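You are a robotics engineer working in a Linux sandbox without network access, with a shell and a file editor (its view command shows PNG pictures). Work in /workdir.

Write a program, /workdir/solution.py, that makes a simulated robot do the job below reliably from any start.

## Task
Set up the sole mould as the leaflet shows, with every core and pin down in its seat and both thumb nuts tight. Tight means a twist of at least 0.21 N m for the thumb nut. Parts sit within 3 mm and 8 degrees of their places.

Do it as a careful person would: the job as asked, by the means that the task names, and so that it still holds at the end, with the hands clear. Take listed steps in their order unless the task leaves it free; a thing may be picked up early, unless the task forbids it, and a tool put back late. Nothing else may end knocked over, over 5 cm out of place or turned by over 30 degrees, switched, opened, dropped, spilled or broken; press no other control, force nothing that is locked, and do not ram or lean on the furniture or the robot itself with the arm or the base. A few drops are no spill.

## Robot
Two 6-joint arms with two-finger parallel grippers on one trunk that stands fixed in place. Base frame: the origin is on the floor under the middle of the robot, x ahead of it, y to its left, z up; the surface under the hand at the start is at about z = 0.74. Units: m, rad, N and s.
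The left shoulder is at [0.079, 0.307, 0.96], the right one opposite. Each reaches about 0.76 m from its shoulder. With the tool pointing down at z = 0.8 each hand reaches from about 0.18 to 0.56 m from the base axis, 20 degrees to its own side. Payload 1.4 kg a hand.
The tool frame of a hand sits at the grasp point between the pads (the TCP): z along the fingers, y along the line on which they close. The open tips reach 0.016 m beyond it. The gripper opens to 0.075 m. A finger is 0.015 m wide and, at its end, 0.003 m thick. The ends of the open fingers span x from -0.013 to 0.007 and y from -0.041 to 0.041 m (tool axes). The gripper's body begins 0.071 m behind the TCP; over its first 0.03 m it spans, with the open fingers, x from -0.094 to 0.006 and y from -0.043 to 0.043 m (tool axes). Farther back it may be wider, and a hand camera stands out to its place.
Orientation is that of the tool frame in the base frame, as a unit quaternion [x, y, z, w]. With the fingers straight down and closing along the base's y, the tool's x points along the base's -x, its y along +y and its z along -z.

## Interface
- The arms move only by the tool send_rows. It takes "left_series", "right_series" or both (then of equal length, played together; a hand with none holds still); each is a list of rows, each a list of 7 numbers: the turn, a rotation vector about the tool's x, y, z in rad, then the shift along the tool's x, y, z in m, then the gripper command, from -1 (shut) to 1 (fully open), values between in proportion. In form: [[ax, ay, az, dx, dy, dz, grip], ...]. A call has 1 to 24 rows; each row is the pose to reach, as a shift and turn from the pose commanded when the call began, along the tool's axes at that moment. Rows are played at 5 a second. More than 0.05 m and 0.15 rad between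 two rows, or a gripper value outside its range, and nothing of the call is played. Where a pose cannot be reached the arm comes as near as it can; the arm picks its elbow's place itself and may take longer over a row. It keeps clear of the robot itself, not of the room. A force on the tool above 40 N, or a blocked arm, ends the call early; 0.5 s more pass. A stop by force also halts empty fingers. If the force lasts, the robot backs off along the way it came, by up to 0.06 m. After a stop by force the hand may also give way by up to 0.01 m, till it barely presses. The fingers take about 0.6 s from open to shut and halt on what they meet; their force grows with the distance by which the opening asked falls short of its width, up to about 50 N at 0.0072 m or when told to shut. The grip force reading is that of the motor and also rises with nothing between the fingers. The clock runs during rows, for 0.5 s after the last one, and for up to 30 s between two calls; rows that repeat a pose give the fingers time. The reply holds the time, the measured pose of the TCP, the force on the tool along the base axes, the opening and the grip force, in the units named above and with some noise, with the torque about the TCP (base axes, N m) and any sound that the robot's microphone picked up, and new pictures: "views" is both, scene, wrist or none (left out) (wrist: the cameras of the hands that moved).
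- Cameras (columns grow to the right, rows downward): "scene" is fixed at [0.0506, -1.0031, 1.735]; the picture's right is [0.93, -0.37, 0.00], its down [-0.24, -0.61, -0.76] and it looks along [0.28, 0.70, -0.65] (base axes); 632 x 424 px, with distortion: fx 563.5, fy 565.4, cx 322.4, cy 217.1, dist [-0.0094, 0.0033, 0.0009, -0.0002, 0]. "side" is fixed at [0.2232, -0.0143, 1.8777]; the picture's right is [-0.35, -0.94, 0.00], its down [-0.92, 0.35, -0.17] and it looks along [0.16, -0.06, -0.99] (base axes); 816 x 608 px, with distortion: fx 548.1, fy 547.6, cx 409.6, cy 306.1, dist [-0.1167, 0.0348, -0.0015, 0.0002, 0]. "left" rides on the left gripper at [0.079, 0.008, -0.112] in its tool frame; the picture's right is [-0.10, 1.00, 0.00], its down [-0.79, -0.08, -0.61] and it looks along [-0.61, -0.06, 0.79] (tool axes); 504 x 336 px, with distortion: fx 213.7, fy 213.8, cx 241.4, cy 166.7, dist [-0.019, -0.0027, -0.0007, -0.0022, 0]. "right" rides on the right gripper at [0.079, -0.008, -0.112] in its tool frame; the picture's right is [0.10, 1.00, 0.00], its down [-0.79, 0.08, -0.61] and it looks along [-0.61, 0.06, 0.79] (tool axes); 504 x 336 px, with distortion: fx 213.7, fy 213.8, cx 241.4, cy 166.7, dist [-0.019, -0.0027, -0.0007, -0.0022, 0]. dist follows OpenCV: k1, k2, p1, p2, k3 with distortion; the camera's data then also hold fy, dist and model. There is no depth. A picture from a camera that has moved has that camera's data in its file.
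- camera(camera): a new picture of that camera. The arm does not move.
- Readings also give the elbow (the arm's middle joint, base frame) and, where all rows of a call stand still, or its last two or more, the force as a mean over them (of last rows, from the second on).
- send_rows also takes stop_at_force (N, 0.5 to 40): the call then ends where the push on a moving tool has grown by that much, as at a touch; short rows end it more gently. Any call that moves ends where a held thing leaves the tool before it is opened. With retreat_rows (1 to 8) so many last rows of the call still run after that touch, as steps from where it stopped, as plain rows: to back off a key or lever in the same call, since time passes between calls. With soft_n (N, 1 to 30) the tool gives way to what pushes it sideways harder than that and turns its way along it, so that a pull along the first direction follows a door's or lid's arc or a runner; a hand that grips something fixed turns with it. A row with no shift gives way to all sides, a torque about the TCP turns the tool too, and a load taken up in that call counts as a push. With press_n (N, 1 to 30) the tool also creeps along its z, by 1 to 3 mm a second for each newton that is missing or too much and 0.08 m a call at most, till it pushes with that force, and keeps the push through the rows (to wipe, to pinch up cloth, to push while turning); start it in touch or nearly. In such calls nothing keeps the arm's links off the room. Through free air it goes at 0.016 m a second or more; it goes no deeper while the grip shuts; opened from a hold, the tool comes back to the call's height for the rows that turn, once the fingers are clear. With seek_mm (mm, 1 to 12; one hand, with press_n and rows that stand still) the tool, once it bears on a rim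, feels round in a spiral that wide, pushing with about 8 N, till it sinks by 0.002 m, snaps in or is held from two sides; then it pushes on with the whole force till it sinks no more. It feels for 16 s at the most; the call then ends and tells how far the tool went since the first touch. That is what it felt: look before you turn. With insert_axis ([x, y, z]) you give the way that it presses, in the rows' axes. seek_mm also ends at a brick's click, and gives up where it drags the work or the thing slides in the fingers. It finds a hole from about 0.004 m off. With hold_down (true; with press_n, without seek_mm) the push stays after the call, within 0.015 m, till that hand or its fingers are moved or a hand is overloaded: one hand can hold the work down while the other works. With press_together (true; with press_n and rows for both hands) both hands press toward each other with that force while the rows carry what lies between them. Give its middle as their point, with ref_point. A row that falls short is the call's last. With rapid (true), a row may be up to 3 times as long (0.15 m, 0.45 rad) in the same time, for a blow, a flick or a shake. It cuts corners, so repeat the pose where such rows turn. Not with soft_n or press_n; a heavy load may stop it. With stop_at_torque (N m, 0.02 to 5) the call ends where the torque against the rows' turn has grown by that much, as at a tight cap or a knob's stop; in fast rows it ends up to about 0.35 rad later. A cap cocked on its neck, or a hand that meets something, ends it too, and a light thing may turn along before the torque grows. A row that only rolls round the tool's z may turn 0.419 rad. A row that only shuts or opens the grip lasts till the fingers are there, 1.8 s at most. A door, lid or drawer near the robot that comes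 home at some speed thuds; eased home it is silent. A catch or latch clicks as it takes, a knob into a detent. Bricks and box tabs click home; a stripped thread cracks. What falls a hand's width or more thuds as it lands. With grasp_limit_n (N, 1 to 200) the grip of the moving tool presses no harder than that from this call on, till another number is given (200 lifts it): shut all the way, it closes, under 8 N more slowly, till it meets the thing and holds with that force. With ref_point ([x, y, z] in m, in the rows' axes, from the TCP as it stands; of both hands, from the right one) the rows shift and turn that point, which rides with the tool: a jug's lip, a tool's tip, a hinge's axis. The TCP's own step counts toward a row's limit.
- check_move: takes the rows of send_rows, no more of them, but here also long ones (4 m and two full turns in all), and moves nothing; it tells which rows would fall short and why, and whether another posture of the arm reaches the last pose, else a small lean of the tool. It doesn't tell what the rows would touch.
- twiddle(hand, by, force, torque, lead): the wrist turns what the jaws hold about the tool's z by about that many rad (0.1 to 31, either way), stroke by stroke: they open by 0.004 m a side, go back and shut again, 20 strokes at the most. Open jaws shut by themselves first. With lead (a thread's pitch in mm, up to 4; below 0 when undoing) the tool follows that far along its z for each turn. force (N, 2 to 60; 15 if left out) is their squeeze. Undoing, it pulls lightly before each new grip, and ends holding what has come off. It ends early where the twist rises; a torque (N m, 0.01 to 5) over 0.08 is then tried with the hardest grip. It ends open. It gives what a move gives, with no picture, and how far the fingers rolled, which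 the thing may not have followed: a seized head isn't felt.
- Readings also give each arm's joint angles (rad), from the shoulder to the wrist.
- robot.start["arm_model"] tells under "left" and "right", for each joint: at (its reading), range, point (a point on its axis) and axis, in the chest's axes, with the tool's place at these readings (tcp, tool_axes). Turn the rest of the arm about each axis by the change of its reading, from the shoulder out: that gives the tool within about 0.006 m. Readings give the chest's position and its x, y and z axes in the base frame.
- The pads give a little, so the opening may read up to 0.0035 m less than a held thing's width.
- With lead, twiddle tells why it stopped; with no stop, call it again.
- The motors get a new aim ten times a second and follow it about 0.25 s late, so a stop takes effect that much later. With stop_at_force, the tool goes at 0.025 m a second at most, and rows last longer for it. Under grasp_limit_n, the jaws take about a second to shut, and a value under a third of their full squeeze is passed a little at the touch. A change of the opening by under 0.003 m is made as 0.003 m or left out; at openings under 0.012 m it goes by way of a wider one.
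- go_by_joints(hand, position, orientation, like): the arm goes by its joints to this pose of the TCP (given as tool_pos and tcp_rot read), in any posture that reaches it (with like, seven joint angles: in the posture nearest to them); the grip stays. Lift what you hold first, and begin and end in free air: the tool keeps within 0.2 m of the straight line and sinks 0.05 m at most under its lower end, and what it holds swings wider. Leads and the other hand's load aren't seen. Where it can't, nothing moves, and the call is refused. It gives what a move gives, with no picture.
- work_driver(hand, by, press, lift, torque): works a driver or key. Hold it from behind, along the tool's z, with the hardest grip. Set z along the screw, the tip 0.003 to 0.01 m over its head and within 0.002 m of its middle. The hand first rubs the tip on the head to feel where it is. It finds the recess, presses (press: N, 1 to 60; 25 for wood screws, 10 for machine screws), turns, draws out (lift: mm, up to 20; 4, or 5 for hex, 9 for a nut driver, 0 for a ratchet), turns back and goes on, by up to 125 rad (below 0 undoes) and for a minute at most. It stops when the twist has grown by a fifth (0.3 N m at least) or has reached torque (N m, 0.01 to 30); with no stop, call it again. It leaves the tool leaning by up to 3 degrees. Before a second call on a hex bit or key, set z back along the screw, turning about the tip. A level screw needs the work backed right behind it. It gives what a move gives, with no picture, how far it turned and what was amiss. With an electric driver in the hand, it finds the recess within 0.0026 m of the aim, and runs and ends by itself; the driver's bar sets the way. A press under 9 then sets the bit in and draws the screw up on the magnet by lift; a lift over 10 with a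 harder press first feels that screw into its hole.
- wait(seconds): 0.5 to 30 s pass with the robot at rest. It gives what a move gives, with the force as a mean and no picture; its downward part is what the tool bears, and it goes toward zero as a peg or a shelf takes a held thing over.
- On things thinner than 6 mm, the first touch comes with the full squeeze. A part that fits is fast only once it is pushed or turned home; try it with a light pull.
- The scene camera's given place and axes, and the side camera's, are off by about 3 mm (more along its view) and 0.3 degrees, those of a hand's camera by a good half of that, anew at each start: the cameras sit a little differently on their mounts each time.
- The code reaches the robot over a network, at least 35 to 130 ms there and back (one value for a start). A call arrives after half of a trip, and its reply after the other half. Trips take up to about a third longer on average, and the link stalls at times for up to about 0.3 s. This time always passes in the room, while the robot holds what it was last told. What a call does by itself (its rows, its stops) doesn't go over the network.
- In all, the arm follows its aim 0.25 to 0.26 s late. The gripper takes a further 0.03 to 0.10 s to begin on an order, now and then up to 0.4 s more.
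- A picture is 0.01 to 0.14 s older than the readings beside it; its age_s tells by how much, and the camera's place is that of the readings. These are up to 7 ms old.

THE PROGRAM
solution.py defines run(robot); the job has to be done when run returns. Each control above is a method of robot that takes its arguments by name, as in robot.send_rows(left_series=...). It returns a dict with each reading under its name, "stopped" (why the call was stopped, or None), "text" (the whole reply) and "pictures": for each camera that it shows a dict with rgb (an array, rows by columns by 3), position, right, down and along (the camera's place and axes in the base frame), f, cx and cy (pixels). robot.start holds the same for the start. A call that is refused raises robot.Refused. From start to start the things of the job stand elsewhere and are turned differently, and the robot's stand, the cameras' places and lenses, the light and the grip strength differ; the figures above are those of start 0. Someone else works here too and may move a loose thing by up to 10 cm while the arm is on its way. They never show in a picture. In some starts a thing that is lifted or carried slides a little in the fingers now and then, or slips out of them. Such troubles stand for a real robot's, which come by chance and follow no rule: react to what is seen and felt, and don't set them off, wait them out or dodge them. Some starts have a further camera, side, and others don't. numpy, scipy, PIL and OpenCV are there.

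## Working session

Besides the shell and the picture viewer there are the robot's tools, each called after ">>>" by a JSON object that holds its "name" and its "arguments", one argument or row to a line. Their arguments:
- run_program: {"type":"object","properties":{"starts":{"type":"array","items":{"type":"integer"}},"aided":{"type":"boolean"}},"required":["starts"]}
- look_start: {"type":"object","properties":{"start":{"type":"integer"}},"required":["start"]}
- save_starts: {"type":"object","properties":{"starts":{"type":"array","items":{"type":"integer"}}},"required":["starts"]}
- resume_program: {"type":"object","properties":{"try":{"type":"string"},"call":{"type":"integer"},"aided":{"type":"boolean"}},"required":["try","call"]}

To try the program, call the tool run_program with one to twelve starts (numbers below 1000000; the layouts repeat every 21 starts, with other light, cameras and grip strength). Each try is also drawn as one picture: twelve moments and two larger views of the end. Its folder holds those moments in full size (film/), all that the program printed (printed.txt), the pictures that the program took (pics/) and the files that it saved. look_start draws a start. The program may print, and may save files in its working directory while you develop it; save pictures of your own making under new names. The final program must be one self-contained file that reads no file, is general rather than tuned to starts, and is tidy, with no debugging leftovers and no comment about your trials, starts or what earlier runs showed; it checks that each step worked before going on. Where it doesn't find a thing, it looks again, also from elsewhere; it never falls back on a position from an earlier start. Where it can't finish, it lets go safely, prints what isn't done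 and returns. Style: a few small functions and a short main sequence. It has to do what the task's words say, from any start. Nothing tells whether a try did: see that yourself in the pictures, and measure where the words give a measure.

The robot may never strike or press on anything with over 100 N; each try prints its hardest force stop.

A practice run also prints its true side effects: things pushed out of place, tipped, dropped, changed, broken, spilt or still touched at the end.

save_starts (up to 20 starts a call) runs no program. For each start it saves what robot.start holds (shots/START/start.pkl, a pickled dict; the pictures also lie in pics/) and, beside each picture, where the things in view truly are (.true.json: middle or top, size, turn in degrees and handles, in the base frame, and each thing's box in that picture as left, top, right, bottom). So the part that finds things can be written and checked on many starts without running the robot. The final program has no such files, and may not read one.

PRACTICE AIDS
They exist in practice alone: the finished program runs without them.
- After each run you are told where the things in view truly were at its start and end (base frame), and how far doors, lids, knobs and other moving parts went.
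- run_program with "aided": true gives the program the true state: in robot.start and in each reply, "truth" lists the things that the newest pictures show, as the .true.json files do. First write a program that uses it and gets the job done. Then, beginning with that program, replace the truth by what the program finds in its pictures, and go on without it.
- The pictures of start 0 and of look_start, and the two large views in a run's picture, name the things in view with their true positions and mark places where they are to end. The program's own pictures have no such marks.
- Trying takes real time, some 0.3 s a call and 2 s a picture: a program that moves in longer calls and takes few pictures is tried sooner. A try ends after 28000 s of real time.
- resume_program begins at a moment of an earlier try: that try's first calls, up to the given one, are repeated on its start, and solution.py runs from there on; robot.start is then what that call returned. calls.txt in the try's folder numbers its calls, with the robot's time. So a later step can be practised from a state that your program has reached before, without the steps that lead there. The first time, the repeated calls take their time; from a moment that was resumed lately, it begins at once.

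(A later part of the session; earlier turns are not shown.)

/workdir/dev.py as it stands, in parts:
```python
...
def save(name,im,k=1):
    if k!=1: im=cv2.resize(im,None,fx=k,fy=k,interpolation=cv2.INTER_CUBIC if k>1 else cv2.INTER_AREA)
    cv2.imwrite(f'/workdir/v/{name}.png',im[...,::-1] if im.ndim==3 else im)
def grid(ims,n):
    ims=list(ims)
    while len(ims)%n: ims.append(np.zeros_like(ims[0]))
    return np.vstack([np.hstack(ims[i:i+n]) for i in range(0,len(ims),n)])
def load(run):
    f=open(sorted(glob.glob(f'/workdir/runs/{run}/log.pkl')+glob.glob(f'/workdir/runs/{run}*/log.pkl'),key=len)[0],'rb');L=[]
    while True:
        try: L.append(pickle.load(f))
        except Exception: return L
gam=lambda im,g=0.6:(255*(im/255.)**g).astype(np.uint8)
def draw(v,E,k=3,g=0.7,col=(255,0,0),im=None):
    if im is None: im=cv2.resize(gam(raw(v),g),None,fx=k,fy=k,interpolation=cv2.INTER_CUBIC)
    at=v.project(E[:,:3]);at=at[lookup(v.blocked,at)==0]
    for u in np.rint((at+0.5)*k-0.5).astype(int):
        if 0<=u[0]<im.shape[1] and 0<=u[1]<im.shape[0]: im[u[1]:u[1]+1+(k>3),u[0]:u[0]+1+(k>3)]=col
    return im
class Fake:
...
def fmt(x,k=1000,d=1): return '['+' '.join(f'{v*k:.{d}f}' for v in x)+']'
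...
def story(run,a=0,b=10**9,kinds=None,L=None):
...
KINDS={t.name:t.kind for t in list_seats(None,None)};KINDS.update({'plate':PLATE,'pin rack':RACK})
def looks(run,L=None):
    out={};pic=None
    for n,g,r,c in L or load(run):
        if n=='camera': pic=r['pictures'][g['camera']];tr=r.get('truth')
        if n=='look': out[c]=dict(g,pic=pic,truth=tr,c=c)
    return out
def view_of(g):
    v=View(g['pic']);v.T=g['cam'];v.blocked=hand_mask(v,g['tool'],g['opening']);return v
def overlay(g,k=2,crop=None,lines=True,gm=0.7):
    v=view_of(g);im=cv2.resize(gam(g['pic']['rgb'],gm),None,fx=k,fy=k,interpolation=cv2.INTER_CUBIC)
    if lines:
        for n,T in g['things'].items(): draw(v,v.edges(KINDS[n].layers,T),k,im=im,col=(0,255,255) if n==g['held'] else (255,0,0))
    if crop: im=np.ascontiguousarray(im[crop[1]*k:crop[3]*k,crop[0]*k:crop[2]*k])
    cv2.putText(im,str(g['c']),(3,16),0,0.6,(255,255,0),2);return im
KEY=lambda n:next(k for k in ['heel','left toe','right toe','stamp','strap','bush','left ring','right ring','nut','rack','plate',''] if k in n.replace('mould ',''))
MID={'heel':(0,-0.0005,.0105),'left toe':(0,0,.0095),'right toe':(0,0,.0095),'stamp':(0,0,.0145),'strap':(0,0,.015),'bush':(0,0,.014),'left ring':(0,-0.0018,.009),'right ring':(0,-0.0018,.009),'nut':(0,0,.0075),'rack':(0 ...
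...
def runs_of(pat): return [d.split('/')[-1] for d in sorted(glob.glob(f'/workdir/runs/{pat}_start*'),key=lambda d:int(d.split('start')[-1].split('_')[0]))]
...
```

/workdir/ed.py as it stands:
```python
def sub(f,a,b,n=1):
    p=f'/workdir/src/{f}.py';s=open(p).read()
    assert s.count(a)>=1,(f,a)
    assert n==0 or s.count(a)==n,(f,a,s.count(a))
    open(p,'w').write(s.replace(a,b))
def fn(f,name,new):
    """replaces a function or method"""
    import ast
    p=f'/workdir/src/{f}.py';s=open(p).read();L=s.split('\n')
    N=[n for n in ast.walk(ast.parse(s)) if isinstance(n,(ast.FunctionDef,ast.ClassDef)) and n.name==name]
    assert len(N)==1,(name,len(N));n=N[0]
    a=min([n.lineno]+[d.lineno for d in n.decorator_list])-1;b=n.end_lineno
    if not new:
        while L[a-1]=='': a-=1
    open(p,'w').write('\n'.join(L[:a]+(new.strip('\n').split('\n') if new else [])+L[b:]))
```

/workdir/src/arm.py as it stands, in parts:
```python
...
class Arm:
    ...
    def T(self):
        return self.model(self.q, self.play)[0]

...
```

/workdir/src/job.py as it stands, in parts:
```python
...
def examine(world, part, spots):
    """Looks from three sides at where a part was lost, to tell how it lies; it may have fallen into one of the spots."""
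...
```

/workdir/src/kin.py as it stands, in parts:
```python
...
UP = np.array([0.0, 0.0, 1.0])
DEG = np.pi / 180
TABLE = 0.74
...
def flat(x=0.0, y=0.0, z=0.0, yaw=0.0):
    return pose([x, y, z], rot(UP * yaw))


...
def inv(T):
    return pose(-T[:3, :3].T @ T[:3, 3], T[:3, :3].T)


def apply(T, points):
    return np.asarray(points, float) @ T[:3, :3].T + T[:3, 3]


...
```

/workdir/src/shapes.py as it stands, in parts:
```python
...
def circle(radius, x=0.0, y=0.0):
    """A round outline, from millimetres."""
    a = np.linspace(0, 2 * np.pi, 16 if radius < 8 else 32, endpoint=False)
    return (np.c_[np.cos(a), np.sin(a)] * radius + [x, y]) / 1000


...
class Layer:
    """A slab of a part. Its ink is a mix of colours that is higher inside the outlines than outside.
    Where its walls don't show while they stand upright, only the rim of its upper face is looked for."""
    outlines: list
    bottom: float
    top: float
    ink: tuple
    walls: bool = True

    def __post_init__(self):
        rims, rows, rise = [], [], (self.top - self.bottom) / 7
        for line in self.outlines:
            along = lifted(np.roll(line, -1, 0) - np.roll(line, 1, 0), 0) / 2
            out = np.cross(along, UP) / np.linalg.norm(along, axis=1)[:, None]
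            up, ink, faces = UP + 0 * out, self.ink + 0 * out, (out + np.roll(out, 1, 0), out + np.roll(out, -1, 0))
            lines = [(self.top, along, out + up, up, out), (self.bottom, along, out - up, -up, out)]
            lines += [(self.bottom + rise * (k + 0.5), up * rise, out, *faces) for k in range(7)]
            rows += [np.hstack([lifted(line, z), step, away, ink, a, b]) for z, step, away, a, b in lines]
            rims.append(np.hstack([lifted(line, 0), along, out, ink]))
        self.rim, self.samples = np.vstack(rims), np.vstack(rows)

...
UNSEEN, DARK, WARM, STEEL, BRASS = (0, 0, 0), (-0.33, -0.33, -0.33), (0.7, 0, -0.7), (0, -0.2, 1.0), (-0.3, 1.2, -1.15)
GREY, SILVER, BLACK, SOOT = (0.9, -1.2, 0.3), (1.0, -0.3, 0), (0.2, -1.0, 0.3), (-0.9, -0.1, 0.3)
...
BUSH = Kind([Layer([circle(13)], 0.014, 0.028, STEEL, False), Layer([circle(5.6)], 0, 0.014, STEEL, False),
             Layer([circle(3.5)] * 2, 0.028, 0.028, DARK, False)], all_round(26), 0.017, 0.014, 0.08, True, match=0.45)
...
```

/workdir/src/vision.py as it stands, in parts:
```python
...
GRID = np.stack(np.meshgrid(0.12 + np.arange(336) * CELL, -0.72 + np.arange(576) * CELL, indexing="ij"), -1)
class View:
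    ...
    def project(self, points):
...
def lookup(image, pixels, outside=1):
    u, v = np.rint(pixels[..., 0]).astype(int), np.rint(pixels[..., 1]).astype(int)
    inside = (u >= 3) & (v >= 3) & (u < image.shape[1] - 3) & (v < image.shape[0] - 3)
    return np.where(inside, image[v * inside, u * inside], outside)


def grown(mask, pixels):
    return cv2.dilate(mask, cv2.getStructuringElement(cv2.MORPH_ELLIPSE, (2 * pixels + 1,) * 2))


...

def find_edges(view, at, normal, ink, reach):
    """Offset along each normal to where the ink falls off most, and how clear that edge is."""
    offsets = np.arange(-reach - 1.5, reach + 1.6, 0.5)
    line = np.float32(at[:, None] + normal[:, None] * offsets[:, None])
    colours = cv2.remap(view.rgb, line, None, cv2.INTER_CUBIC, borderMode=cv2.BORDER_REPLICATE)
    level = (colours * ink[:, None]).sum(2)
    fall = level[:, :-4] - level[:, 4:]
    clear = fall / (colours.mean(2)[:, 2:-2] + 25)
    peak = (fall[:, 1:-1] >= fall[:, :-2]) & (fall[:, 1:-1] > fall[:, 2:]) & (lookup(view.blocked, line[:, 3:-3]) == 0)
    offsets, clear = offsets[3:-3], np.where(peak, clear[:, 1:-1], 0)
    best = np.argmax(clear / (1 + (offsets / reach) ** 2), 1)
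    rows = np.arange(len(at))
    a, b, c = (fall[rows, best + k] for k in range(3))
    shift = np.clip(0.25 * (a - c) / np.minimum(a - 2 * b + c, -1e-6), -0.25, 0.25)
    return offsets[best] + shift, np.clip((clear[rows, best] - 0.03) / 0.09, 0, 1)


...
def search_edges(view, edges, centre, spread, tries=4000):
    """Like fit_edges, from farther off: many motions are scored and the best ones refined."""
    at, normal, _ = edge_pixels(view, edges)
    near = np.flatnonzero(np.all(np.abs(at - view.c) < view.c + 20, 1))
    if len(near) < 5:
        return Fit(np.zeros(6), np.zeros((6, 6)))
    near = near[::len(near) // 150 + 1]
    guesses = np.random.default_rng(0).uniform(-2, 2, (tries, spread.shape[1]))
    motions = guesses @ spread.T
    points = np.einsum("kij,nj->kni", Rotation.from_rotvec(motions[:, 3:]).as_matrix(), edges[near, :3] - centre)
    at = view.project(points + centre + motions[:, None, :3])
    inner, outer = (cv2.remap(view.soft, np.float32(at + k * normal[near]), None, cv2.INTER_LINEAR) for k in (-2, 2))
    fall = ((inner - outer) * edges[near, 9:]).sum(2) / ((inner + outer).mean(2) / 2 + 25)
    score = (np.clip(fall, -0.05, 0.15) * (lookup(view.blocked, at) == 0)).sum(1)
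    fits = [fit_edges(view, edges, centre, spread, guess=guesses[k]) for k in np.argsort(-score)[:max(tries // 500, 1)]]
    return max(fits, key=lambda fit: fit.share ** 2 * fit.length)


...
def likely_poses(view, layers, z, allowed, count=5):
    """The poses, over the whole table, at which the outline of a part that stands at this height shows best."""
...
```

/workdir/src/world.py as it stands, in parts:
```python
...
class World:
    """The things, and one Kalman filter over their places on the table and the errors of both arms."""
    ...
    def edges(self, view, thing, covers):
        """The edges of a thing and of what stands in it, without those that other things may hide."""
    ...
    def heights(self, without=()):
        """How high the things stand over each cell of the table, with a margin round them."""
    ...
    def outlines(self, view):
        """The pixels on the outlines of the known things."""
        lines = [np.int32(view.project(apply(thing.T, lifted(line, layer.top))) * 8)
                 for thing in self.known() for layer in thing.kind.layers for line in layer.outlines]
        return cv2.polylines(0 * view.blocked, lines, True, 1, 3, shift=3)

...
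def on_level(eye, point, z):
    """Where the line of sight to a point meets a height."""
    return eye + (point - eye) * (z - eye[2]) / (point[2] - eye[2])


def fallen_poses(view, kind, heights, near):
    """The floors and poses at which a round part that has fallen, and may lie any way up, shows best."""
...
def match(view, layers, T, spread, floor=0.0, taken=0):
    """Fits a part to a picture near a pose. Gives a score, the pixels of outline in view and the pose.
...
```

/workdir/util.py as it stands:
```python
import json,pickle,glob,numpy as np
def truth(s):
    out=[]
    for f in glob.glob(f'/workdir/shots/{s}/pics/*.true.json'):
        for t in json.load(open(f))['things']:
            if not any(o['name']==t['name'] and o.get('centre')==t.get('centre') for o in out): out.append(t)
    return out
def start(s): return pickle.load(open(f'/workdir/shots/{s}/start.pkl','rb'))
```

```bash
cd /workdir; cat >> dev.py <<'E'
def crop(g,name,w=50,T=None,size=300,lines=False,gm=0.8):
    v=view_of(g);T=g['things'][name] if T is None else T;u=v.project(apply(T,UP*0.015)).astype(int);k=size//(2*w)
    im=cv2.resize(gam(g['pic']['rgb'],gm),None,fx=k,fy=k,interpolation=cv2.INTER_CUBIC)
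    if lines: draw(v,v.edges(KINDS[name].layers,T),k,im=im)
    u=np.clip(u,0,[503,335])*k;im=cv2.copyMakeBorder(im,w*k,w*k,w*k,w*k,0)[u[1]:u[1]+2*w*k,u[0]:u[0]+2*w*k]
    im=cv2.resize(im,(size,size));cv2.putText(im,str(g['c']),(3,16),0,0.6,(255,255,0),2);return im
E
python3 - <<'E'
exec(open('dev.py').read())
L=load('017_start26');LK=looks('',L)
n='right heel core';s='left size stamp'
ims=[crop(LK[c],n,T=LK[90]['things'][n]) for c in (84,86,88,92)]+[crop(LK[c],n,T=LK[111]['things'][n]) for c in (104,106,108,113)]+[crop(LK[c],s,25) for c in (209,211,279,321)]
save('a',grid(ims,4))
E
```

```text
(no output)
```

View /workdir/v/a.png

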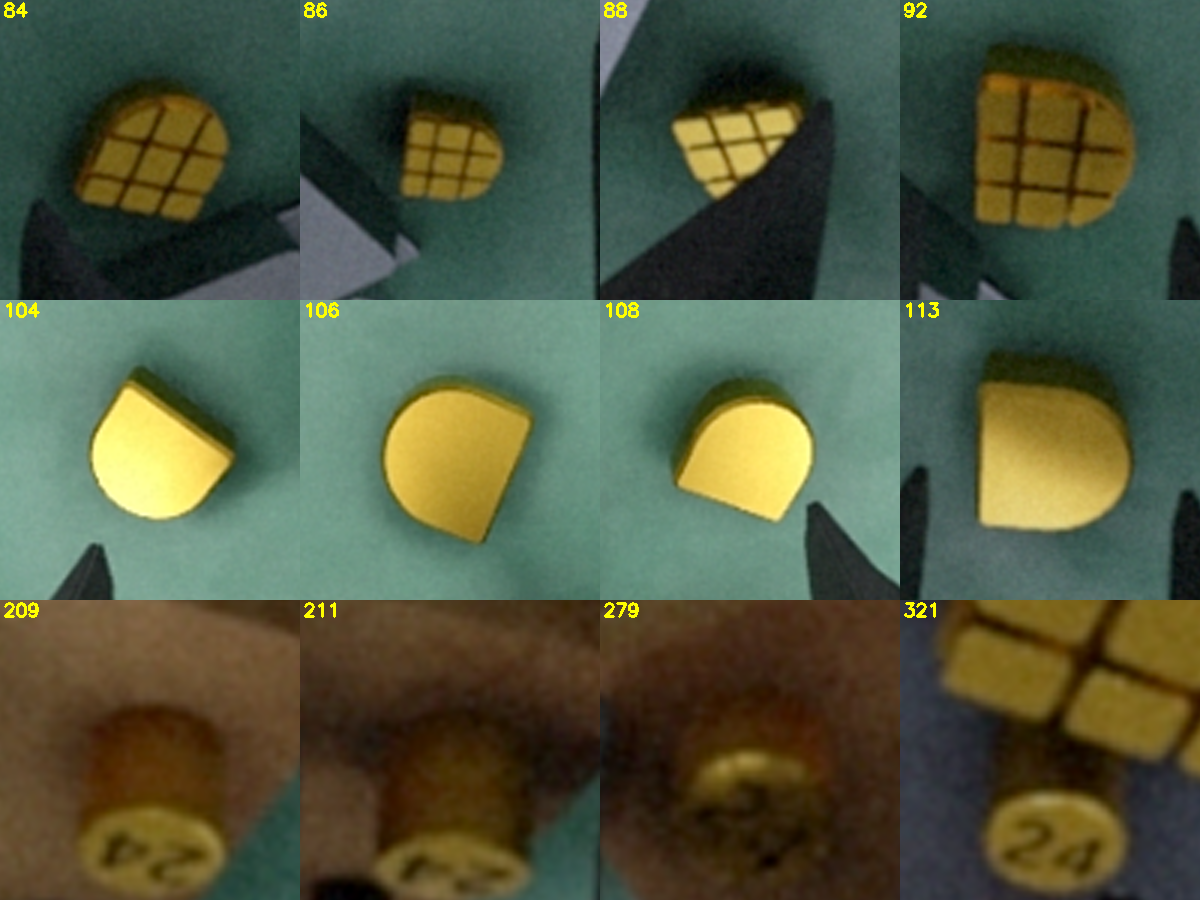

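```bash
cd /workdir; python3 - <<'E'
exec(open('dev.py').read())
for p in ('009','010','011','012','013','017'):
  for run in runs_of(p):
    L=load(run);held=None;pend=None;lastT=None
    for n,g,r,c in L:
        if n=='took': held=g['thing']
        if n=='state' and g['held']: lastT=g['tool']
        if r and n=='send_rows' and 'left the tool' in r['text'] and held and 'nut' not in held: pend=(c,held)
        if pend and n=='camera' and r.get('truth'):
            C=[o for o in r['truth'] if KEY(o['name'])==KEY(pend[1])]
            if C:
                o=min(C,key=lambda o:np.linalg.norm(np.array(o['centre'])[:2]-lastT[:2,3])-0.2*(o['tilt']>5))
                print(run,pend,'tool',fmt(lastT[:3,3],1000,0),'->',o['centre'],o['yaw'],o['tilt']);pend=None
story('017_start20',325,360,kinds='plan trouble found sits slid option miss detect took')
E
```

```text
010_start0 (192, 'right toe core') tool [559 324 859] -> [0.557, 0.32, 0.749] -93.0 0
010_start0 (540, 'sprue bush') tool [608 -454 846] -> [0.69, -0.532, 0.753] -142.0 90
010_start4 (214, 'right toe core') tool [572 298 848] -> [0.582, 0.289, 0.749] -114.0 0
010_start10 (88, 'right heel core') tool [440 227 855] -> [0.495, 0.23, 0.75] -67.0 0
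011_start0 (81, 'right heel core') tool [401 117 859] -> [0.437, 0.159, 0.757] -111.0 24
011_start0 (228, 'left toe core') tool [575 407 807] -> [0.575, 0.396, 0.749] -110.0 0
011_start4 (287, 'left strap pin of the right sole') tool [587 -91 812] -> [0.587, -0.099, 0.773] -86.0 0
011_start7 (126, 'left toe core') tool [568 403 811] -> [0.553, 0.397, 0.749] -82.0 0
011_start7 (200, 'right toe core') tool [370 18 808] -> [0.358, 0.005, 0.749] -88.0 0
011_start9 (316, 'sprue bush') tool [581 -465 807] -> [0.584, -0.468, 0.76] -120.0 0
012_start1 (386, 'left ring') tool [517 195 857] -> [0.51, 0.174, 0.749] -105.0 0
012_start9 (165, 'left size stamp') tool [478 -392 807] -> [0.48, -0.396, 0.761] -112.0 0
012_start13 (357, 'sprue bush') tool [571 -399 852] -> [0.585, -0.413, 0.773] -137.0 90
017_start20 (332, 'sprue bush') tool [620 -275 854] -> [0.628, -0.425, 0.754] 109.0 180
017_start26 (99, 'right heel core') tool [405 68 858] -> [0.374, 0.091, 0.75] 122.0 180
017_start26 (217, 'left size stamp') tool [495 -327 863] -> [0.398, -0.327, 0.749] -51.0 90
328 took thing=sprue bush local=[14.0 -0.0 30.2] yaw -77 tilt 151.8
332 STOPPED stopped in row 9 (right hand): the held thing left the tool; the commanded pose is now the measured one
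334 trouble thing=sprue bush text=it slipped out of the fingers
340 detect thing=sprue bush T=[628.5 -423.3 768.0] yaw -0 tilt 180.0 score=0.849
340 detect thing=sprue bush T=[628.1 -413.2 740.0] yaw 0 tilt 0.0 score=0.76
340 detect thing=sprue bush T=[633.9 -439.1 737.6] yaw -160 tilt 40.0 score=0.629
340 detect thing=sprue bush T=[628.9 -423.7 768.0] yaw 0 tilt 180.0 score=0.844
340 option thing=sprue bush T=[597.5 -474.4 746.0] yaw -102 tilt 0.0 spot=pin rack scores=[-450.0 -479.7 -450.0] lengths=[0.0 19.4 0.0]
340 option thing=sprue bush T=[554.7 -48.4 758.0] yaw -90 tilt 0.0 spot=plate scores=[-450.0 -450.0 -450.0] lengths=[0.0 0.0 0.0]
340 option thing=sprue bush T=[628.1 -413.2 740.0] yaw 0 tilt 0.0 spot=None scores=[268.6 -312.4 -110.4] lengths=[99.2 126.1 37.8]
340 option thing=sprue bush T=[628.5 -423.3 768.0] yaw -0 tilt 180.0 spot=None scores=[400.2 391.6 -10.4] lengths=[64.1 101.5 35.4]
340 option thing=sprue bush T=[633.9 -439.1 737.6] yaw -160 tilt 40.0 spot=None scores=[149.2 -172.8 -144.8] lengths=[53.3 104.3 37.6]
340 option thing=sprue bush T=[628.9 -423.7 768.0] yaw 0 tilt 180.0 spot=None scores=[397.8 393.7 -13.6] lengths=[64.1 101.5 35.4]
340 found thing=sprue bush T=[628.5 -423.3 768.0] yaw -0 tilt 180.0 spot=None
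340 plan sprue bush right lean -136 head 135 cost 6.3 False
346 miss thing=plate share=0.235 length=168
346 trouble thing=sprue bush text=it is not where it was
353 detect thing=sprue bush T=[628.6 -423.5 768.0] yaw -0 tilt 180.0 score=0.893
353 detect thing=sprue bush T=[881.5 -443.6 753.0] yaw 172 tilt 90.0 score=0.643
353 detect thing=sprue bush T=[878.0 -442.6 753.0] yaw 162 tilt 90.0 score=0.618
353 detect thing=sprue bush T=[628.8 -423.6 768.0] yaw -0 tilt 180.0 score=0.915
353 detect thing=sprue bush T=[858.2 -444.2 768.0] yaw -0 tilt 180.0 score=0.617
353 detect thing=sprue bush T=[867.9 -408.7 753.0] yaw 41 tilt 90.0 score=0.616
353 detect thing=sprue bush T=[628.7 -423.2 768.0] yaw -0 tilt 180.0 score=0.926
353 detect thing=sprue bush T=[617.4 -430.4 740.0] yaw -0 tilt 0.0 score=0.678
353 option thing=sprue bush T=[597.5 -474.5 746.0] yaw -102 tilt 0.0 spot=pin rack scores=[-380.7 -541.4 -549.9] lengths=[107.7 130.4 169.3]
353 option thing=sprue bush T=[554.7 -48.4 758.0] yaw -90 tilt 0.0 spot=plate scores=[-450.0 -450.0 -417.8] lengths=[0.0 0.0 70.9]
353 option thing=sprue bush T=[628.6 -423.5 768.0] yaw -0 tilt 180.0 spot=None scores=[443.3 465.2 476.0] lengths=[92.2 93.7 93.5]
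353 option thing=sprue bush T=[881.5 -443.6 753.0] yaw 172 tilt 90.0 spot=None scores=[173.2 -288.1 -450.0] lengths=[37.6 49.9 0.0]
353 option thing=sprue bush T=[878.0 -442.6 753.0] yaw 162 tilt 90.0 spot=None scores=[170.8 -101.2 -450.0] lengths=[37.3 50.1 0.0]
353 option thing=sprue bush T=[628.8 -423.6 768.0] yaw -0 tilt 180.0 spot=None scores=[443.1 465.4 475.7] lengths=[92.2 93.7 93.5]
353 option thing=sprue bush T=[867.9 -408.7 753.0] yaw 41 tilt 90.0 spot=None scores=[-166.4 177.7 -450.0] lengths=[30.2 46.0 0.0]
353 option thing=sprue bush T=[858.2 -444.2 768.0] yaw -0 tilt 180.0 spot=None scores=[-423.1 151.5 -240.3] lengths=[8.1 36.7 17.0]
353 option thing=sprue bush T=[628.7 -423.2 768.0] yaw -0 tilt 180.0 spot=None scores=[442.8 464.9 476.8] lengths=[92.2 93.7 93.5]
353 option thing=sprue bush T=[617.4 -430.4 740.0] yaw -0 tilt 0.0 spot=None scores=[-330.1 -549.7 47.6] lengths=[117.6 116.2 125.1]
353 found thing=sprue bush T=[628.6 -423.5 768.0] yaw -0 tilt 180.0 spot=None
353 plan sprue bush right lean -136 head 135 cost 6.3 False
359 miss thing=plate share=0.283 length=191
```

```bash
cd /workdir; python3 - <<'E'
exec(open('dev.py').read())
L=load('017_start20');LK=looks('',L)
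story('',360,410,kinds='plan trouble found sits slid miss took',L=L)
story('',370,382,kinds='detect option',L=L)
for c in LK:
    if 340<c<420: print(c,[(o['centre'],o['yaw'],o['tilt']) for o in LK[c]['truth'] if 'bush' in o['name']],LK[c]['seen'])
cs=[c for c in LK if 340<c<385];print(cs)
save('a',grid([overlay(LK[c],1) for c in [cs[0],346]+cs[-4:]],3))
E
```

```text
361 miss thing=plate share=0.293 length=175
363 miss thing=plate share=0.212 length=202
363 took thing=sprue bush local=[-13.1 -0.0 -2.0] yaw -126 tilt 44.0
365 miss thing=plate share=0.44 length=294
379 option thing=sprue bush T=[597.4 -474.5 746.0] yaw -102 tilt 0.0 spot=pin rack scores=[-450.0 -450.0 -450.0] lengths=[0.0 0.0 0.0]
379 option thing=sprue bush T=[554.7 -48.4 758.0] yaw -90 tilt 0.0 spot=plate scores=[-450.0 -450.0 -829.0] lengths=[0.0 0.0 93.8]
382 detect thing=sprue bush T=[356.7 -585.8 753.0] yaw -90 tilt 90.0 score=0.68
382 detect thing=sprue bush T=[353.6 674.4 753.0] yaw 70 tilt 90.0 score=0.631
382 detect thing=sprue bush T=[167.8 654.5 753.0] yaw 89 tilt 90.0 score=0.657
382 detect thing=sprue bush T=[357.3 -597.3 753.0] yaw -122 tilt 90.0 score=0.667
382 detect thing=sprue bush T=[353.4 674.2 753.0] yaw 73 tilt 90.0 score=0.625
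382 detect thing=sprue bush T=[456.0 -683.6 737.6] yaw 120 tilt 40.0 score=0.68
382 detect thing=sprue bush T=[332.6 -594.2 737.6] yaw 125 tilt 40.0 score=0.659
382 detect thing=sprue bush T=[473.5 -695.6 753.0] yaw -163 tilt 90.0 score=0.711
382 detect thing=sprue bush T=[335.0 -598.2 737.6] yaw 150 tilt 40.0 score=0.661
382 detect thing=sprue bush T=[348.7 -597.5 737.6] yaw -146 tilt 40.0 score=0.664
382 detect thing=sprue bush T=[470.9 -696.6 753.0] yaw -172 tilt 90.0 score=0.628
382 detect thing=sprue bush T=[206.9 650.8 753.0] yaw -100 tilt 90.0 score=0.611
382 detect thing=sprue bush T=[170.9 660.9 737.6] yaw 57 tilt 40.0 score=0.632
382 detect thing=sprue bush T=[351.9 -593.7 737.6] yaw -122 tilt 40.0 score=0.7
382 detect thing=sprue bush T=[344.2 -574.8 737.6] yaw -18 tilt 40.0 score=0.627
382 detect thing=sprue bush T=[449.5 -671.3 753.0] yaw 71 tilt 90.0 score=0.626
382 detect thing=sprue bush T=[460.4 -688.6 737.6] yaw 149 tilt 40.0 score=0.61
382 detect thing=sprue bush T=[474.6 -688.9 737.6] yaw -152 tilt 40.0 score=0.612
342 [([0.628, -0.425, 0.754], 109.0, 180)] ['sprue bush', 'right ring']
344 [([0.628, -0.425, 0.754], 109.0, 180)] ['plate', 'pin rack', 'sprue bush', 'right ring']
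346 [([0.628, -0.425, 0.754], 109.0, 180)] ['pin rack']
349 [([0.628, -0.425, 0.754], 109.0, 180)] ['pin rack']
351 [([0.628, -0.425, 0.754], 109.0, 180)] ['pin rack', 'right ring']
353 [([0.628, -0.425, 0.754], 109.0, 180)] ['plate', 'pin rack', 'right ring']
355 [([0.628, -0.425, 0.754], 109.0, 180)] ['plate', 'sprue bush', 'right ring']
357 [([0.628, -0.425, 0.754], 109.0, 180)] ['plate', 'pin rack', 'sprue bush', 'right ring']
359 [([0.628, -0.425, 0.754], 109.0, 180)] ['pin rack']
361 [([0.628, -0.425, 0.754], 109.0, 180)] ['pin rack']
363 [([0.628, -0.425, 0.754], 109.0, 180)] ['pin rack']
365 [([0.628, -0.425, 0.777], 109.0, 180)] ['pin rack', 'right ring']
368 [([0.355, -0.001, 0.839], -140.0, 102)] ['plate', 'left ring']
375 [([0.355, -0.001, 0.753], -133.0, 90)] ['plate', 'right ring']
377 [([0.355, -0.001, 0.753], -133.0, 90)] ['plate', 'left ring']
379 [([0.355, -0.001, 0.753], -133.0, 90)] ['plate']
381 [([0.355, -0.001, 0.753], -133.0, 90)] ['plate', 'right ring']
386 [([0.355, -0.001, 0.753], -133.0, 90)] ['plate', 'right ring']
389 [([0.355, -0.001, 0.753], -133.0, 90)] ['left ring', 'left thumb nut', 'right thumb nut']
391 [([0.355, -0.001, 0.753], -133.0, 90)] ['plate', 'left ring', 'right ring', 'left thumb nut']
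394 [([0.355, -0.001, 0.753], -133.0, 90)] ['plate', 'pin rack', 'right ring']
397 [([0.355, -0.001, 0.753], -133.0, 90)] []
399 [([0.355, -0.001, 0.753], -133.0, 90)] ['plate', 'right ring']
402 [([0.355, -0.001, 0.753], -133.0, 90)] ['plate', 'right ring']
405 [([0.355, -0.001, 0.753], -133.0, 90)] ['plate']
409 [([0.355, -0.001, 0.753], -133.0, 90)] []
411 [([0.355, -0.001, 0.753], -133.0, 90)] []
413 [([0.355, -0.001, 0.753], -133.0, 90)] []
415 [([0.355, -0.001, 0.753], -133.0, 90)] []
418 [([0.355, -0.001, 0.753], -133.0, 90)] ['left ring', 'left thumb nut', 'right thumb nut']
[342, 344, 346, 349, 351, 353, 355, 357, 359, 361, 363, 365, 368, 375, 377, 379, 381]
```

View /workdir/v/a.png

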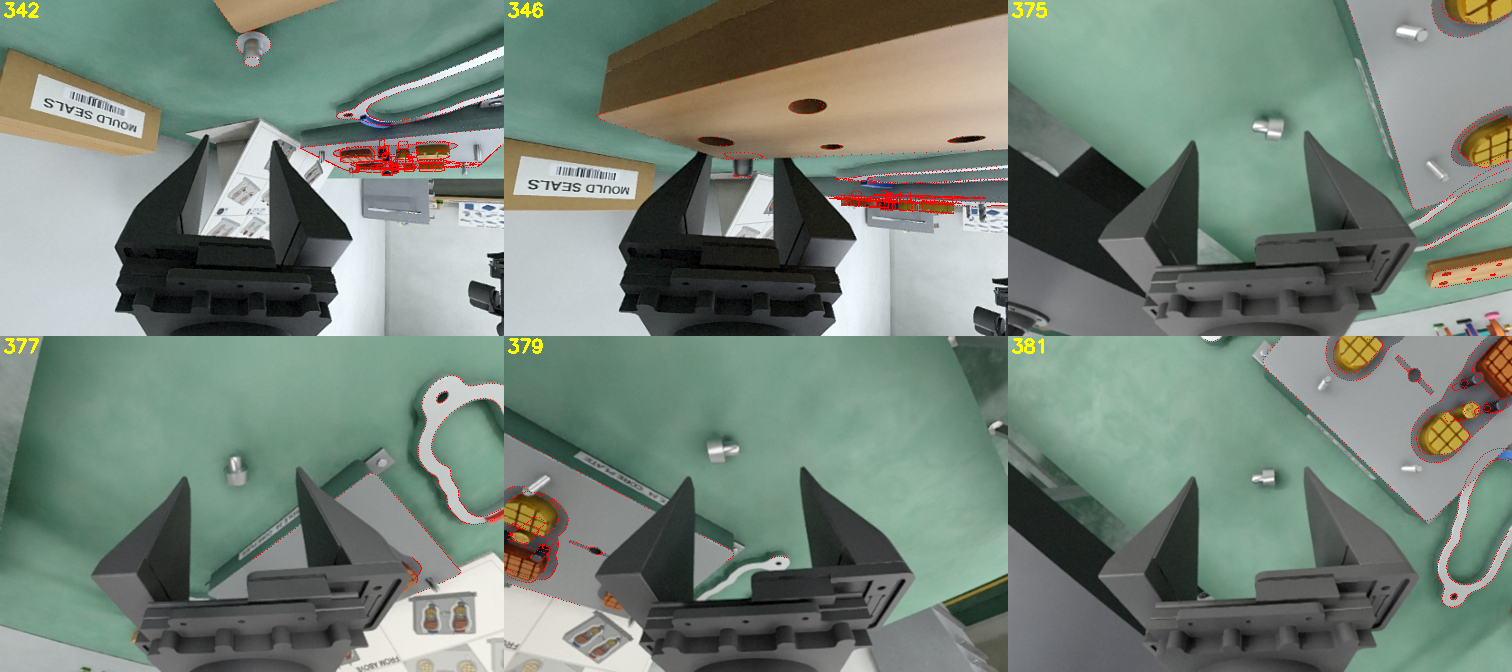

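```bash
cd /workdir; cat exp/fallen.py exp/fallen2.py
```

```text
exec(open('dev.py').read())
D=pickle.load(open('exp/drops.pkl','rb'))
for d in D:
    for g in d['looks']:
        M=g['things']['plate']@inv(flat(0.579,-0.05,TABLE,-np.pi/2))
        g['truth']=[dict(o,centre=apply(M,o['centre'])) for o in g['truth'] if 'centre' in o]
def world_of(d,g):
    w=World(Fake(d['start']))
    for t in w.things:
        if t.name in g['things']: t.parent=None;t.local=g['things'][t.name]
        else: t.parent=t.local=None
    return w
def hyps(w,view,thing,within=0.45):
    global note
    out=[];thing.handled=True
    def note(name,**k): out.append(k)
    Ts=w.detect(view,thing,0.004,within)
    return [dict(T=T,share=next(k['score'] for k in out if k['T'] is T),tilt=round(np.arccos(np.clip(T[2,2],-1,1))/DEG),z=T[2,3],ok=True,rank=-r) for r,T in enumerate(Ts)]
def job(a):
    i,j=a;d=D[i];g=d['looks'][j];w=world_of(d,g);v=view_of(g);res={}
    for k in ('stamp','strap','bush','nut'):
        th=[t for t in w.parts if KEY(t.name)==k and not t.known]
        tr=[o for o in g['truth'] if KEY(o['name'])==k and np.linalg.norm(o['centre']-v.T[:3,3])<0.36 and lookup(grown(v.blocked,8),v.project(np.array(o['centre'])))==0]
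        if th and (tr or j%5==0): res[k]=hyps(w,v,th[0])
    return i,j,res
if __name__=='__main__' and 'go' in sys.argv:
    from multiprocessing import Pool
    cv2.setNumThreads(1)
    t=time.time()
    R=Pool(2).map(job,[(i,j) for i,d in enumerate(D) for j in range(len(d['looks'])) if (i+j)%4==0],1)
    pickle.dump(R,open('exp/hyps.pkl','wb'));print(time.time()-t)
__name__='x'
exec(open('exp/fallen.py').read())
R=pickle.load(open('exp/hyps.pkl','rb'))
CASES=[]
for i,j,res in R:
    d=D[i];g=d['looks'][j];v=view_of(g);w=world_of(d,g);eye=v.T[:3,3]
    known=np.zeros_like(v.blocked)
    for t in w.known():
        for l in t.kind.layers:
            cv2.polylines(known,[np.int32(v.project(apply(t.T,lifted(o,l.top)))*8) for o in l.outlines],True,1,3,shift=3)
    for k,H in res.items():
        tr=[o for o in g['truth'] if KEY(o['name'])==k]
        vis=[o for o in tr if np.linalg.norm(o['centre']-eye)<0.36 and lookup(grown(v.blocked,8),v.project(np.array(o['centre'])))==0 and not any(np.linalg.norm(t.place[:2]-o['centre'][:2])<0.01 for t in w.known() if KEY(t.name)==k) and abs(o['foot_top_z'][0]-0.746)>0.0015]
        for h in H:
            p=apply(h['T'],MID[k]);o=min(tr,key=lambda o:np.linalg.norm(o['centre']-p),default=None)
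            e=np.linalg.norm(o['centre']-p) if o else 9
            pix=min([np.linalg.norm(v.project(np.array(o['centre']))-v.project(p)) for o in tr],default=99)
            h['lab']='right' if e<0.009 and abs(o['tilt']-h['tilt'])<20 else 'near' if pix<10 else 'false'
            h['e']=e;h['o']=o;h['dist']=np.linalg.norm(p-eye)
        CASES.append(dict(i=i,j=j,k=k,H=[h for h in H if h['ok']],vis=vis,v=v))
def evaluate(f,thr,show=None):
    out={};ims=[]
    for c in CASES:
        H=[h for h in c['H'] if thr(h,c['k'])]
        h=max(H,key=f,default=None);lab=h['lab'] if h else 'miss' if c['vis'] else 'none'
        out.setdefault(c['k'],dict(right=0,near=0,false=0,miss=0,none=0))[lab]+=1
        if show and lab in show:
            v=c['v'];kind=next(KINDS[n] for n in KINDS if KEY(n)==c['k'])
            if h is None:
                h=max([h for h in c['H'] if h['lab']=='right'],key=f,default=None)
            im=draw(v,v.edges(kind.layers,h['T']),2) if h else cv2.resize(gam(raw(v),0.7),None,fx=2,fy=2)
            at=v.project(apply(h['T'],MID[c['k']]) if h else np.array(c['vis'][0]['centre']))
            im=cv2.getRectSubPix(im,(128,128),tuple(map(float,at*2)))
            r=max([h for h in c['H'] if h['lab']=='right'],key=f,default=None)
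            cv2.putText(im,f"{lab[:2]} {c['k'][:4]} "+(f"{h['tilt']} {(h['z']-TABLE)*1000:.0f} {h['share']:.2f}" if h else ''),(1,10),0,0.35,(255,255,0),1)
            cv2.putText(im,f"{c['i']},{c['j']} "+(f"r {r['tilt']} {(r['z']-TABLE)*1000:.0f} {r['share']:.2f}" if r else ''),(1,122),0,0.35,(255,255,0),1);ims.append(im)
    if ims: save('fal',grid(ims[:50],10))
    return out
print({k:list(v.values()) for k,v in evaluate(lambda h:h['rank'],lambda h,k:True,'near false miss').items()})
```

```bash
cd /workdir; cat > exp/events.py <<'E'
"""collects the views of each examine into exp/events.pkl"""
exec(open('dev.py').read())
EV=pickle.load(open('exp/events.pkl','rb')) if os.path.exists('exp/events.pkl') else []
for p in sys.argv[1:]:
    for run in runs_of(p):
        L=load(run);LK=looks('',L);seen=set()
        for n,g,r,c in L:
            if n=='option' and c not in seen and len(seen)<12:
                seen.add(c);cs=[k for k in LK if k<=c][-3:]
                if not LK[c]['truth']: continue
                M=LK[c]['things']['plate']@inv(flat(0.579,-0.05,TABLE,-np.pi/2))
                tr=[dict(o,centre=apply(M,o['centre'])) for k in cs for o in LK[k]['truth'] if 'centre' in o and KEY(o['name'])==KEY(g['thing'])]
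                EV.append(dict(run=run,c=c,name=g['thing'],looks=[LK[k] for k in cs],truth=tr,start=L[0][2]))
pickle.dump(EV,open('exp/events.pkl','wb'));print(len(EV))
E
python3 exp/events.py 016 017
cat > exp/exam.py <<'E'
"""replays examine on the recorded views"""
exec(open('dev.py').read())
EV=pickle.load(open('exp/events.pkl','rb'))
def world_at(e):
    w=World(Fake(e['start']));g=e['looks'][-1]
    for t in w.things: t.parent,t.local=None,g['things'].get(t.name)
    part=next(t for t in w.parts if t.name==e['name']);part.handled=True;part.last=np.zeros(3);return w,part
def replay(i):
    global look_at,note
    e=EV[i];w,part=world_at(e);V=[view_of(g) for g in e['looks']];look_at=lambda *a:V.pop(0);O=[]
    def note(n,**k):
        if n=='option': O.append(k)
    t=time.time();examine(w,part,[s for s in (part.hole,w.seats[w.parts.index(part)]) if s and s.known])
    out=f"{i} {e['run']} {e['c']} {KEY(e['name'])} "
    def near(T): 
        p=apply(T,MID[KEY(part.name)]);o=min(e['truth'],key=lambda o:np.linalg.norm(o['centre']-p),default=None)
        return (np.linalg.norm(o['centre']-p)*1000,o['tilt']) if o else (999,0)
    if part.known:
        d,tl=near(part.T);mine=np.arccos(np.clip(part.T[2,2],-1,1))/DEG;s=next(o['scores'] for o in O if np.allclose(o['T'][:2,3],part.T[:2,3],atol=1e-4))
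        out+=f"{'ok ' if d<7 and abs(tl-mine)<15 else 'BAD'} d{d:.0f} t{mine:.0f}/{tl} {np.median(s):.2f}"
    else: out+='NONE'
    return out+f" false {max([np.median(o['scores']) for o in O if near(o['T'])[0]>20],default=-9):.2f} {time.time()-t:.0f}s"
def main(sel):
    from multiprocessing import Pool
    cv2.setNumThreads(1)
    for r in Pool(2).imap(replay,[i for i,e in enumerate(EV) if any(s in e['name'] or s==str(i) for s in sel)]): print(r,flush=True)
if __name__=='__main__': main(sys.argv[1:])
E
OMP_NUM_THREADS=1 timeout 500 python3 exp/exam.py bush
```

```text
51
2 016_start2 745 bush ok  d1 t40/40 0.26 false -0.45 11s
3 016_start2 764 bush ok  d1 t40/41 0.30 false -0.45 12s
7 016_start6 114 bush ok  d1 t40/41 0.31 false -0.45 12s
8 016_start6 147 bush ok  d1 t90/90 -0.05 false -0.04 14s
9 016_start6 155 bush ok  d0 t90/90 0.12 false -0.39 15s
15 016_start8 257 bush BAD d9 t40/40 0.05 false -0.45 11s
16 016_start8 265 bush ok  d1 t40/40 0.16 false -0.34 12s
17 016_start8 284 bush ok  d1 t90/90 0.03 false -0.38 11s
18 016_start8 295 bush NONE false -0.39 11s
25 016_start12 431 bush ok  d0 t0/0 0.51 false -0.45 13s
26 016_start12 450 bush ok  d1 t0/0 0.51 false -0.27 14s
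30 016_start17 733 bush ok  d2 t40/40 0.03 false -0.45 13s
31 016_start17 750 bush NONE false -0.45 19s
32 016_start17 787 bush NONE false -0.45 12s
38 016_start19 117 bush ok  d1 t40/40 0.21 false -0.45 11s
39 016_start19 142 bush ok  d1 t40/40 0.14 false -0.45 13s
42 017_start20 340 bush ok  d0 t180/180 0.39 false -0.45 15s
43 017_start20 353 bush ok  d0 t180/180 0.47 false -0.10 16s
44 017_start20 379 bush NONE false -0.45 16s
45 017_start20 415 bush NONE false -0.45 19s
```

```bash
cd /workdir; python3 - <<'E'
from ed import *
sub('shapes','''    Where its walls don't show while they stand upright, only the rim of its upper face is looked for."""''','''    Walls that mirror the room have no ink; while they stand upright, only the rim of the upper face is looked for."""''')
sub('shapes','''            up, ink, faces = UP + 0 * out, self.ink + 0 * out, (out + np.roll(out, 1, 0), out + np.roll(out, -1, 0))''','''            up, ink, faces = UP + 0 * out, self.ink + 0 * out, (out + np.roll(out, 1, 0), out + np.roll(out, -1, 0))''')
sub('shapes','step, away, ink, a, b])','step, away, ink * self.walls, a, b])')
sub('vision','''def find_edges(view''','''def falloff(inner, outer, ink):
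    """How much an ink falls off from some colours to others; where there is no ink, any change counts."""
    change = inner - outer
    return (change * ink).sum(-1) + ANY * np.abs(change).sum(-1) * ~ink.any(-1)


ANY = 0.15
def find_edges(view''')
sub('vision','''    level = (colours * ink[:, None]).sum(2)
    fall = level[:, :-4] - level[:, 4:]
''','''    fall = falloff(colours[:, :-4], colours[:, 4:], ink[:, None])
''')
sub('vision','''((inner - outer) * edges[near, 9:]).sum(2) /''','''falloff(inner, outer, edges[near, 9:]) /''')
E
OMP_NUM_THREADS=1 timeout 500 python3 exp/exam.py bush
```

```text
2 016_start2 745 bush ok  d0 t40/40 0.25 false -0.45 14s
3 016_start2 764 bush ok  d1 t40/41 0.27 false -0.45 14s
7 016_start6 114 bush ok  d2 t40/41 0.32 false -0.45 17s
8 016_start6 147 bush BAD d276 t180/90 -0.04 false -0.04 19s
9 016_start6 155 bush ok  d0 t90/90 0.25 false -0.39 19s
15 016_start8 257 bush ok  d0 t40/40 0.20 false -0.11 14s
16 016_start8 265 bush ok  d1 t40/40 0.15 false -0.45 14s
17 016_start8 284 bush ok  d1 t90/90 0.13 false -0.13 13s
18 016_start8 295 bush ok  d1 t90/90 0.16 false -0.10 12s
25 016_start12 431 bush ok  d0 t0/0 0.51 false -0.37 15s
26 016_start12 450 bush ok  d1 t0/0 0.51 false -0.27 14s
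30 016_start17 733 bush NONE false -0.45 13s
31 016_start17 750 bush NONE false -0.11 18s
32 016_start17 787 bush ok  d1 t40/40 0.13 false -0.45 12s
38 016_start19 117 bush ok  d1 t40/40 0.39 false -0.45 11s
39 016_start19 142 bush ok  d0 t40/40 0.32 false -0.45 12s
42 017_start20 340 bush ok  d0 t180/180 0.39 false -0.45 14s
43 017_start20 353 bush ok  d0 t180/180 0.47 false -0.14 14s
44 017_start20 379 bush NONE false -0.45 15s
45 017_start20 415 bush NONE false -0.45 16s
```

```bash
cd /workdir; cat > /tmp/c.py <<'E'
__name__='x'
exec(open('exp/exam.py').read())
inks={'steel':STEEL,'bg':(0,-1,1),'grey':GREY,'mag':(0.4,-1.2,0.8),'bg2':(0,-0.7,1)}
for i,e in enumerate(EV):
    if 'bush' not in e['name'] or not e['truth']: continue
    w,part=world_at(e);out=f"{i} t{e['truth'][0]['tilt']} z{e['truth'][0]['centre'][2]*1000:.0f} "
    for name,ink in inks.items():
        out+=f' | {name}'
        for g in e['looks']:
            v=view_of(g);eye=v.T[:3,3];p=e['truth'][0]['centre']
            if lookup(grown(v.blocked,5),v.project(p)): out+='  x';continue
            near=np.hypot(np.linalg.norm(GRID-eye[:2],axis=2),eye[2]-TABLE)<0.4
            S=likely_poses(v,[Layer([circle(13)*1.15],0,0,ink)],TABLE+0.025,near,25);q=on_level(eye,p,TABLE+0.025)
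            out+='%3s'%next((k for k,s in enumerate(S) if np.linalg.norm(s[:3,3]-q)<0.008),'-')
    print(out)
E
python3 /tmp/c.py
```

```text
2 t40 z768  | steel  0  0  - | bg  0  0  0 | grey  -  -  - | mag 15  1  - | bg2  0  0  0
3 t41 z768  | steel  0  0  - | bg  0  0  0 | grey  -  -  - | mag  0  1  - | bg2  0  0  0
7 t41 z768  | steel  -  -  - | bg  0  1  1 | grey  -  -  - | mag  9  3  - | bg2  1  5 12
8 t90 z773  | steel  5  0  0 | bg  0  1  - | grey  -  -  - | mag  4  7  - | bg2  1  0  0
9 t90 z773  | steel  1  0  4 | bg  0  1  0 | grey  -  -  - | mag 20 11 16 | bg2  0  0  1
15 t40 z768  | steel  1  -  0 | bg  0  3  0 | grey  -  -  - | mag 21  3  6 | bg2  0  7  0
16 t40 z768  | steel  -  0  - | bg  -  0  - | grey  -  -  - | mag  -  2  - | bg2  -  0  -
17 t90 z773  | steel  2  -  2 | bg  0  -  0 | grey  -  -  - | mag  0  7  - | bg2  0  -  0
18 t90 z773  | steel  2  -  0 | bg  0  -  1 | grey  -  -  - | mag  1  -  1 | bg2  1  -  0
25 t0 z774  | steel  0  -  - | bg  0  3  - | grey  -  -  - | mag  0  7  - | bg2  0 10  -
26 t0 z774  | steel  0  -  - | bg  0  -  - | grey  - 16  - | mag  0  -  - | bg2  0  -  -
30 t40 z768  | steel  -  6  - | bg 10  1  0 | grey  -  -  - | mag  -  2  0 | bg2  -  2  0
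31 t40 z768  | steel  x  x  x | bg  x  x  x | grey  x  x  x | mag  x  x  x | bg2  x  x  x
32 t40 z768  | steel  - 23  - | bg  9  1  0 | grey  -  -  - | mag  -  3  0 | bg2  -  3  0
38 t40 z768  | steel  0  0  0 | bg  0  2  0 | grey  -  -  - | mag 15  2  2 | bg2  0  0  0
39 t40 z768  | steel  0  0  - | bg  0  3  - | grey  -  -  - | mag 19  2  - | bg2  0  0  -
42 t180 z754  | steel  7  2  x | bg  5  1  x | grey 22  3  x | mag  8  2  x | bg2  4  0  x
43 t180 z754  | steel  0  0  2 | bg  0  0  2 | grey  0  0  0 | mag  0  0  1 | bg2  0  0  2
44 t90 z753  | steel  0  -  2 | bg  0  1  0 | grey  0  0  0 | mag  0  0  0 | bg2  0  5  0
45 t90 z753  | steel  x  x  x | bg  x  x  x | grey  x  x  x | mag  x  x  x | bg2  x  x  x
```

```bash
cd /workdir; cat > /tmp/c.py <<'E'
__name__='x'
exec(open('exp/exam.py').read())
e=EV[44];w,part=world_at(e);ims=[]
for g in e['looks']:
    v=view_of(g);eye=v.T[:3,3];H=w.heights([part]);near=np.hypot(np.linalg.norm(GRID-eye[:2],axis=2),eye[2]-TABLE)<0.4
    G=[(z,T) for z,T in fallen_poses(v,BUSH,H,near) if np.linalg.norm(T[:2,3]-e['truth'][0]['centre'][:2])<0.03];R=[]
    for z,T in G:
        R.append(match(v,BUSH.layers,T,np.diag([0.005,0.005,0.0026,.003,.003,0.15]),z-0.001,w.outlines(v)))
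    R.sort(key=lambda r:-r[0])
    for r in R[:3]: print(f'{r[0]:.2f} {r[1]:.0f}',xyz(r[2]));ims.append(crop(g,part.name,25,r[2],400,True))
save('a',grid(ims,3))
E
python3 /tmp/c.py
```

```text
0.47 109 [345.9 11.1 752.3] yaw 56 tilt 90.0
0.46 105 [367.8 -7.0 755.6] yaw -131 tilt 90.0
0.42 91 [345.7 3.2 735.7] yaw 88 tilt 40.0
0.50 111 [343.9 9.0 751.8] yaw 45 tilt 90.0
0.47 92 [354.1 11.7 736.2] yaw 7 tilt 40.0
0.46 98 [348.8 -13.8 738.4] yaw 148 tilt 40.0
```

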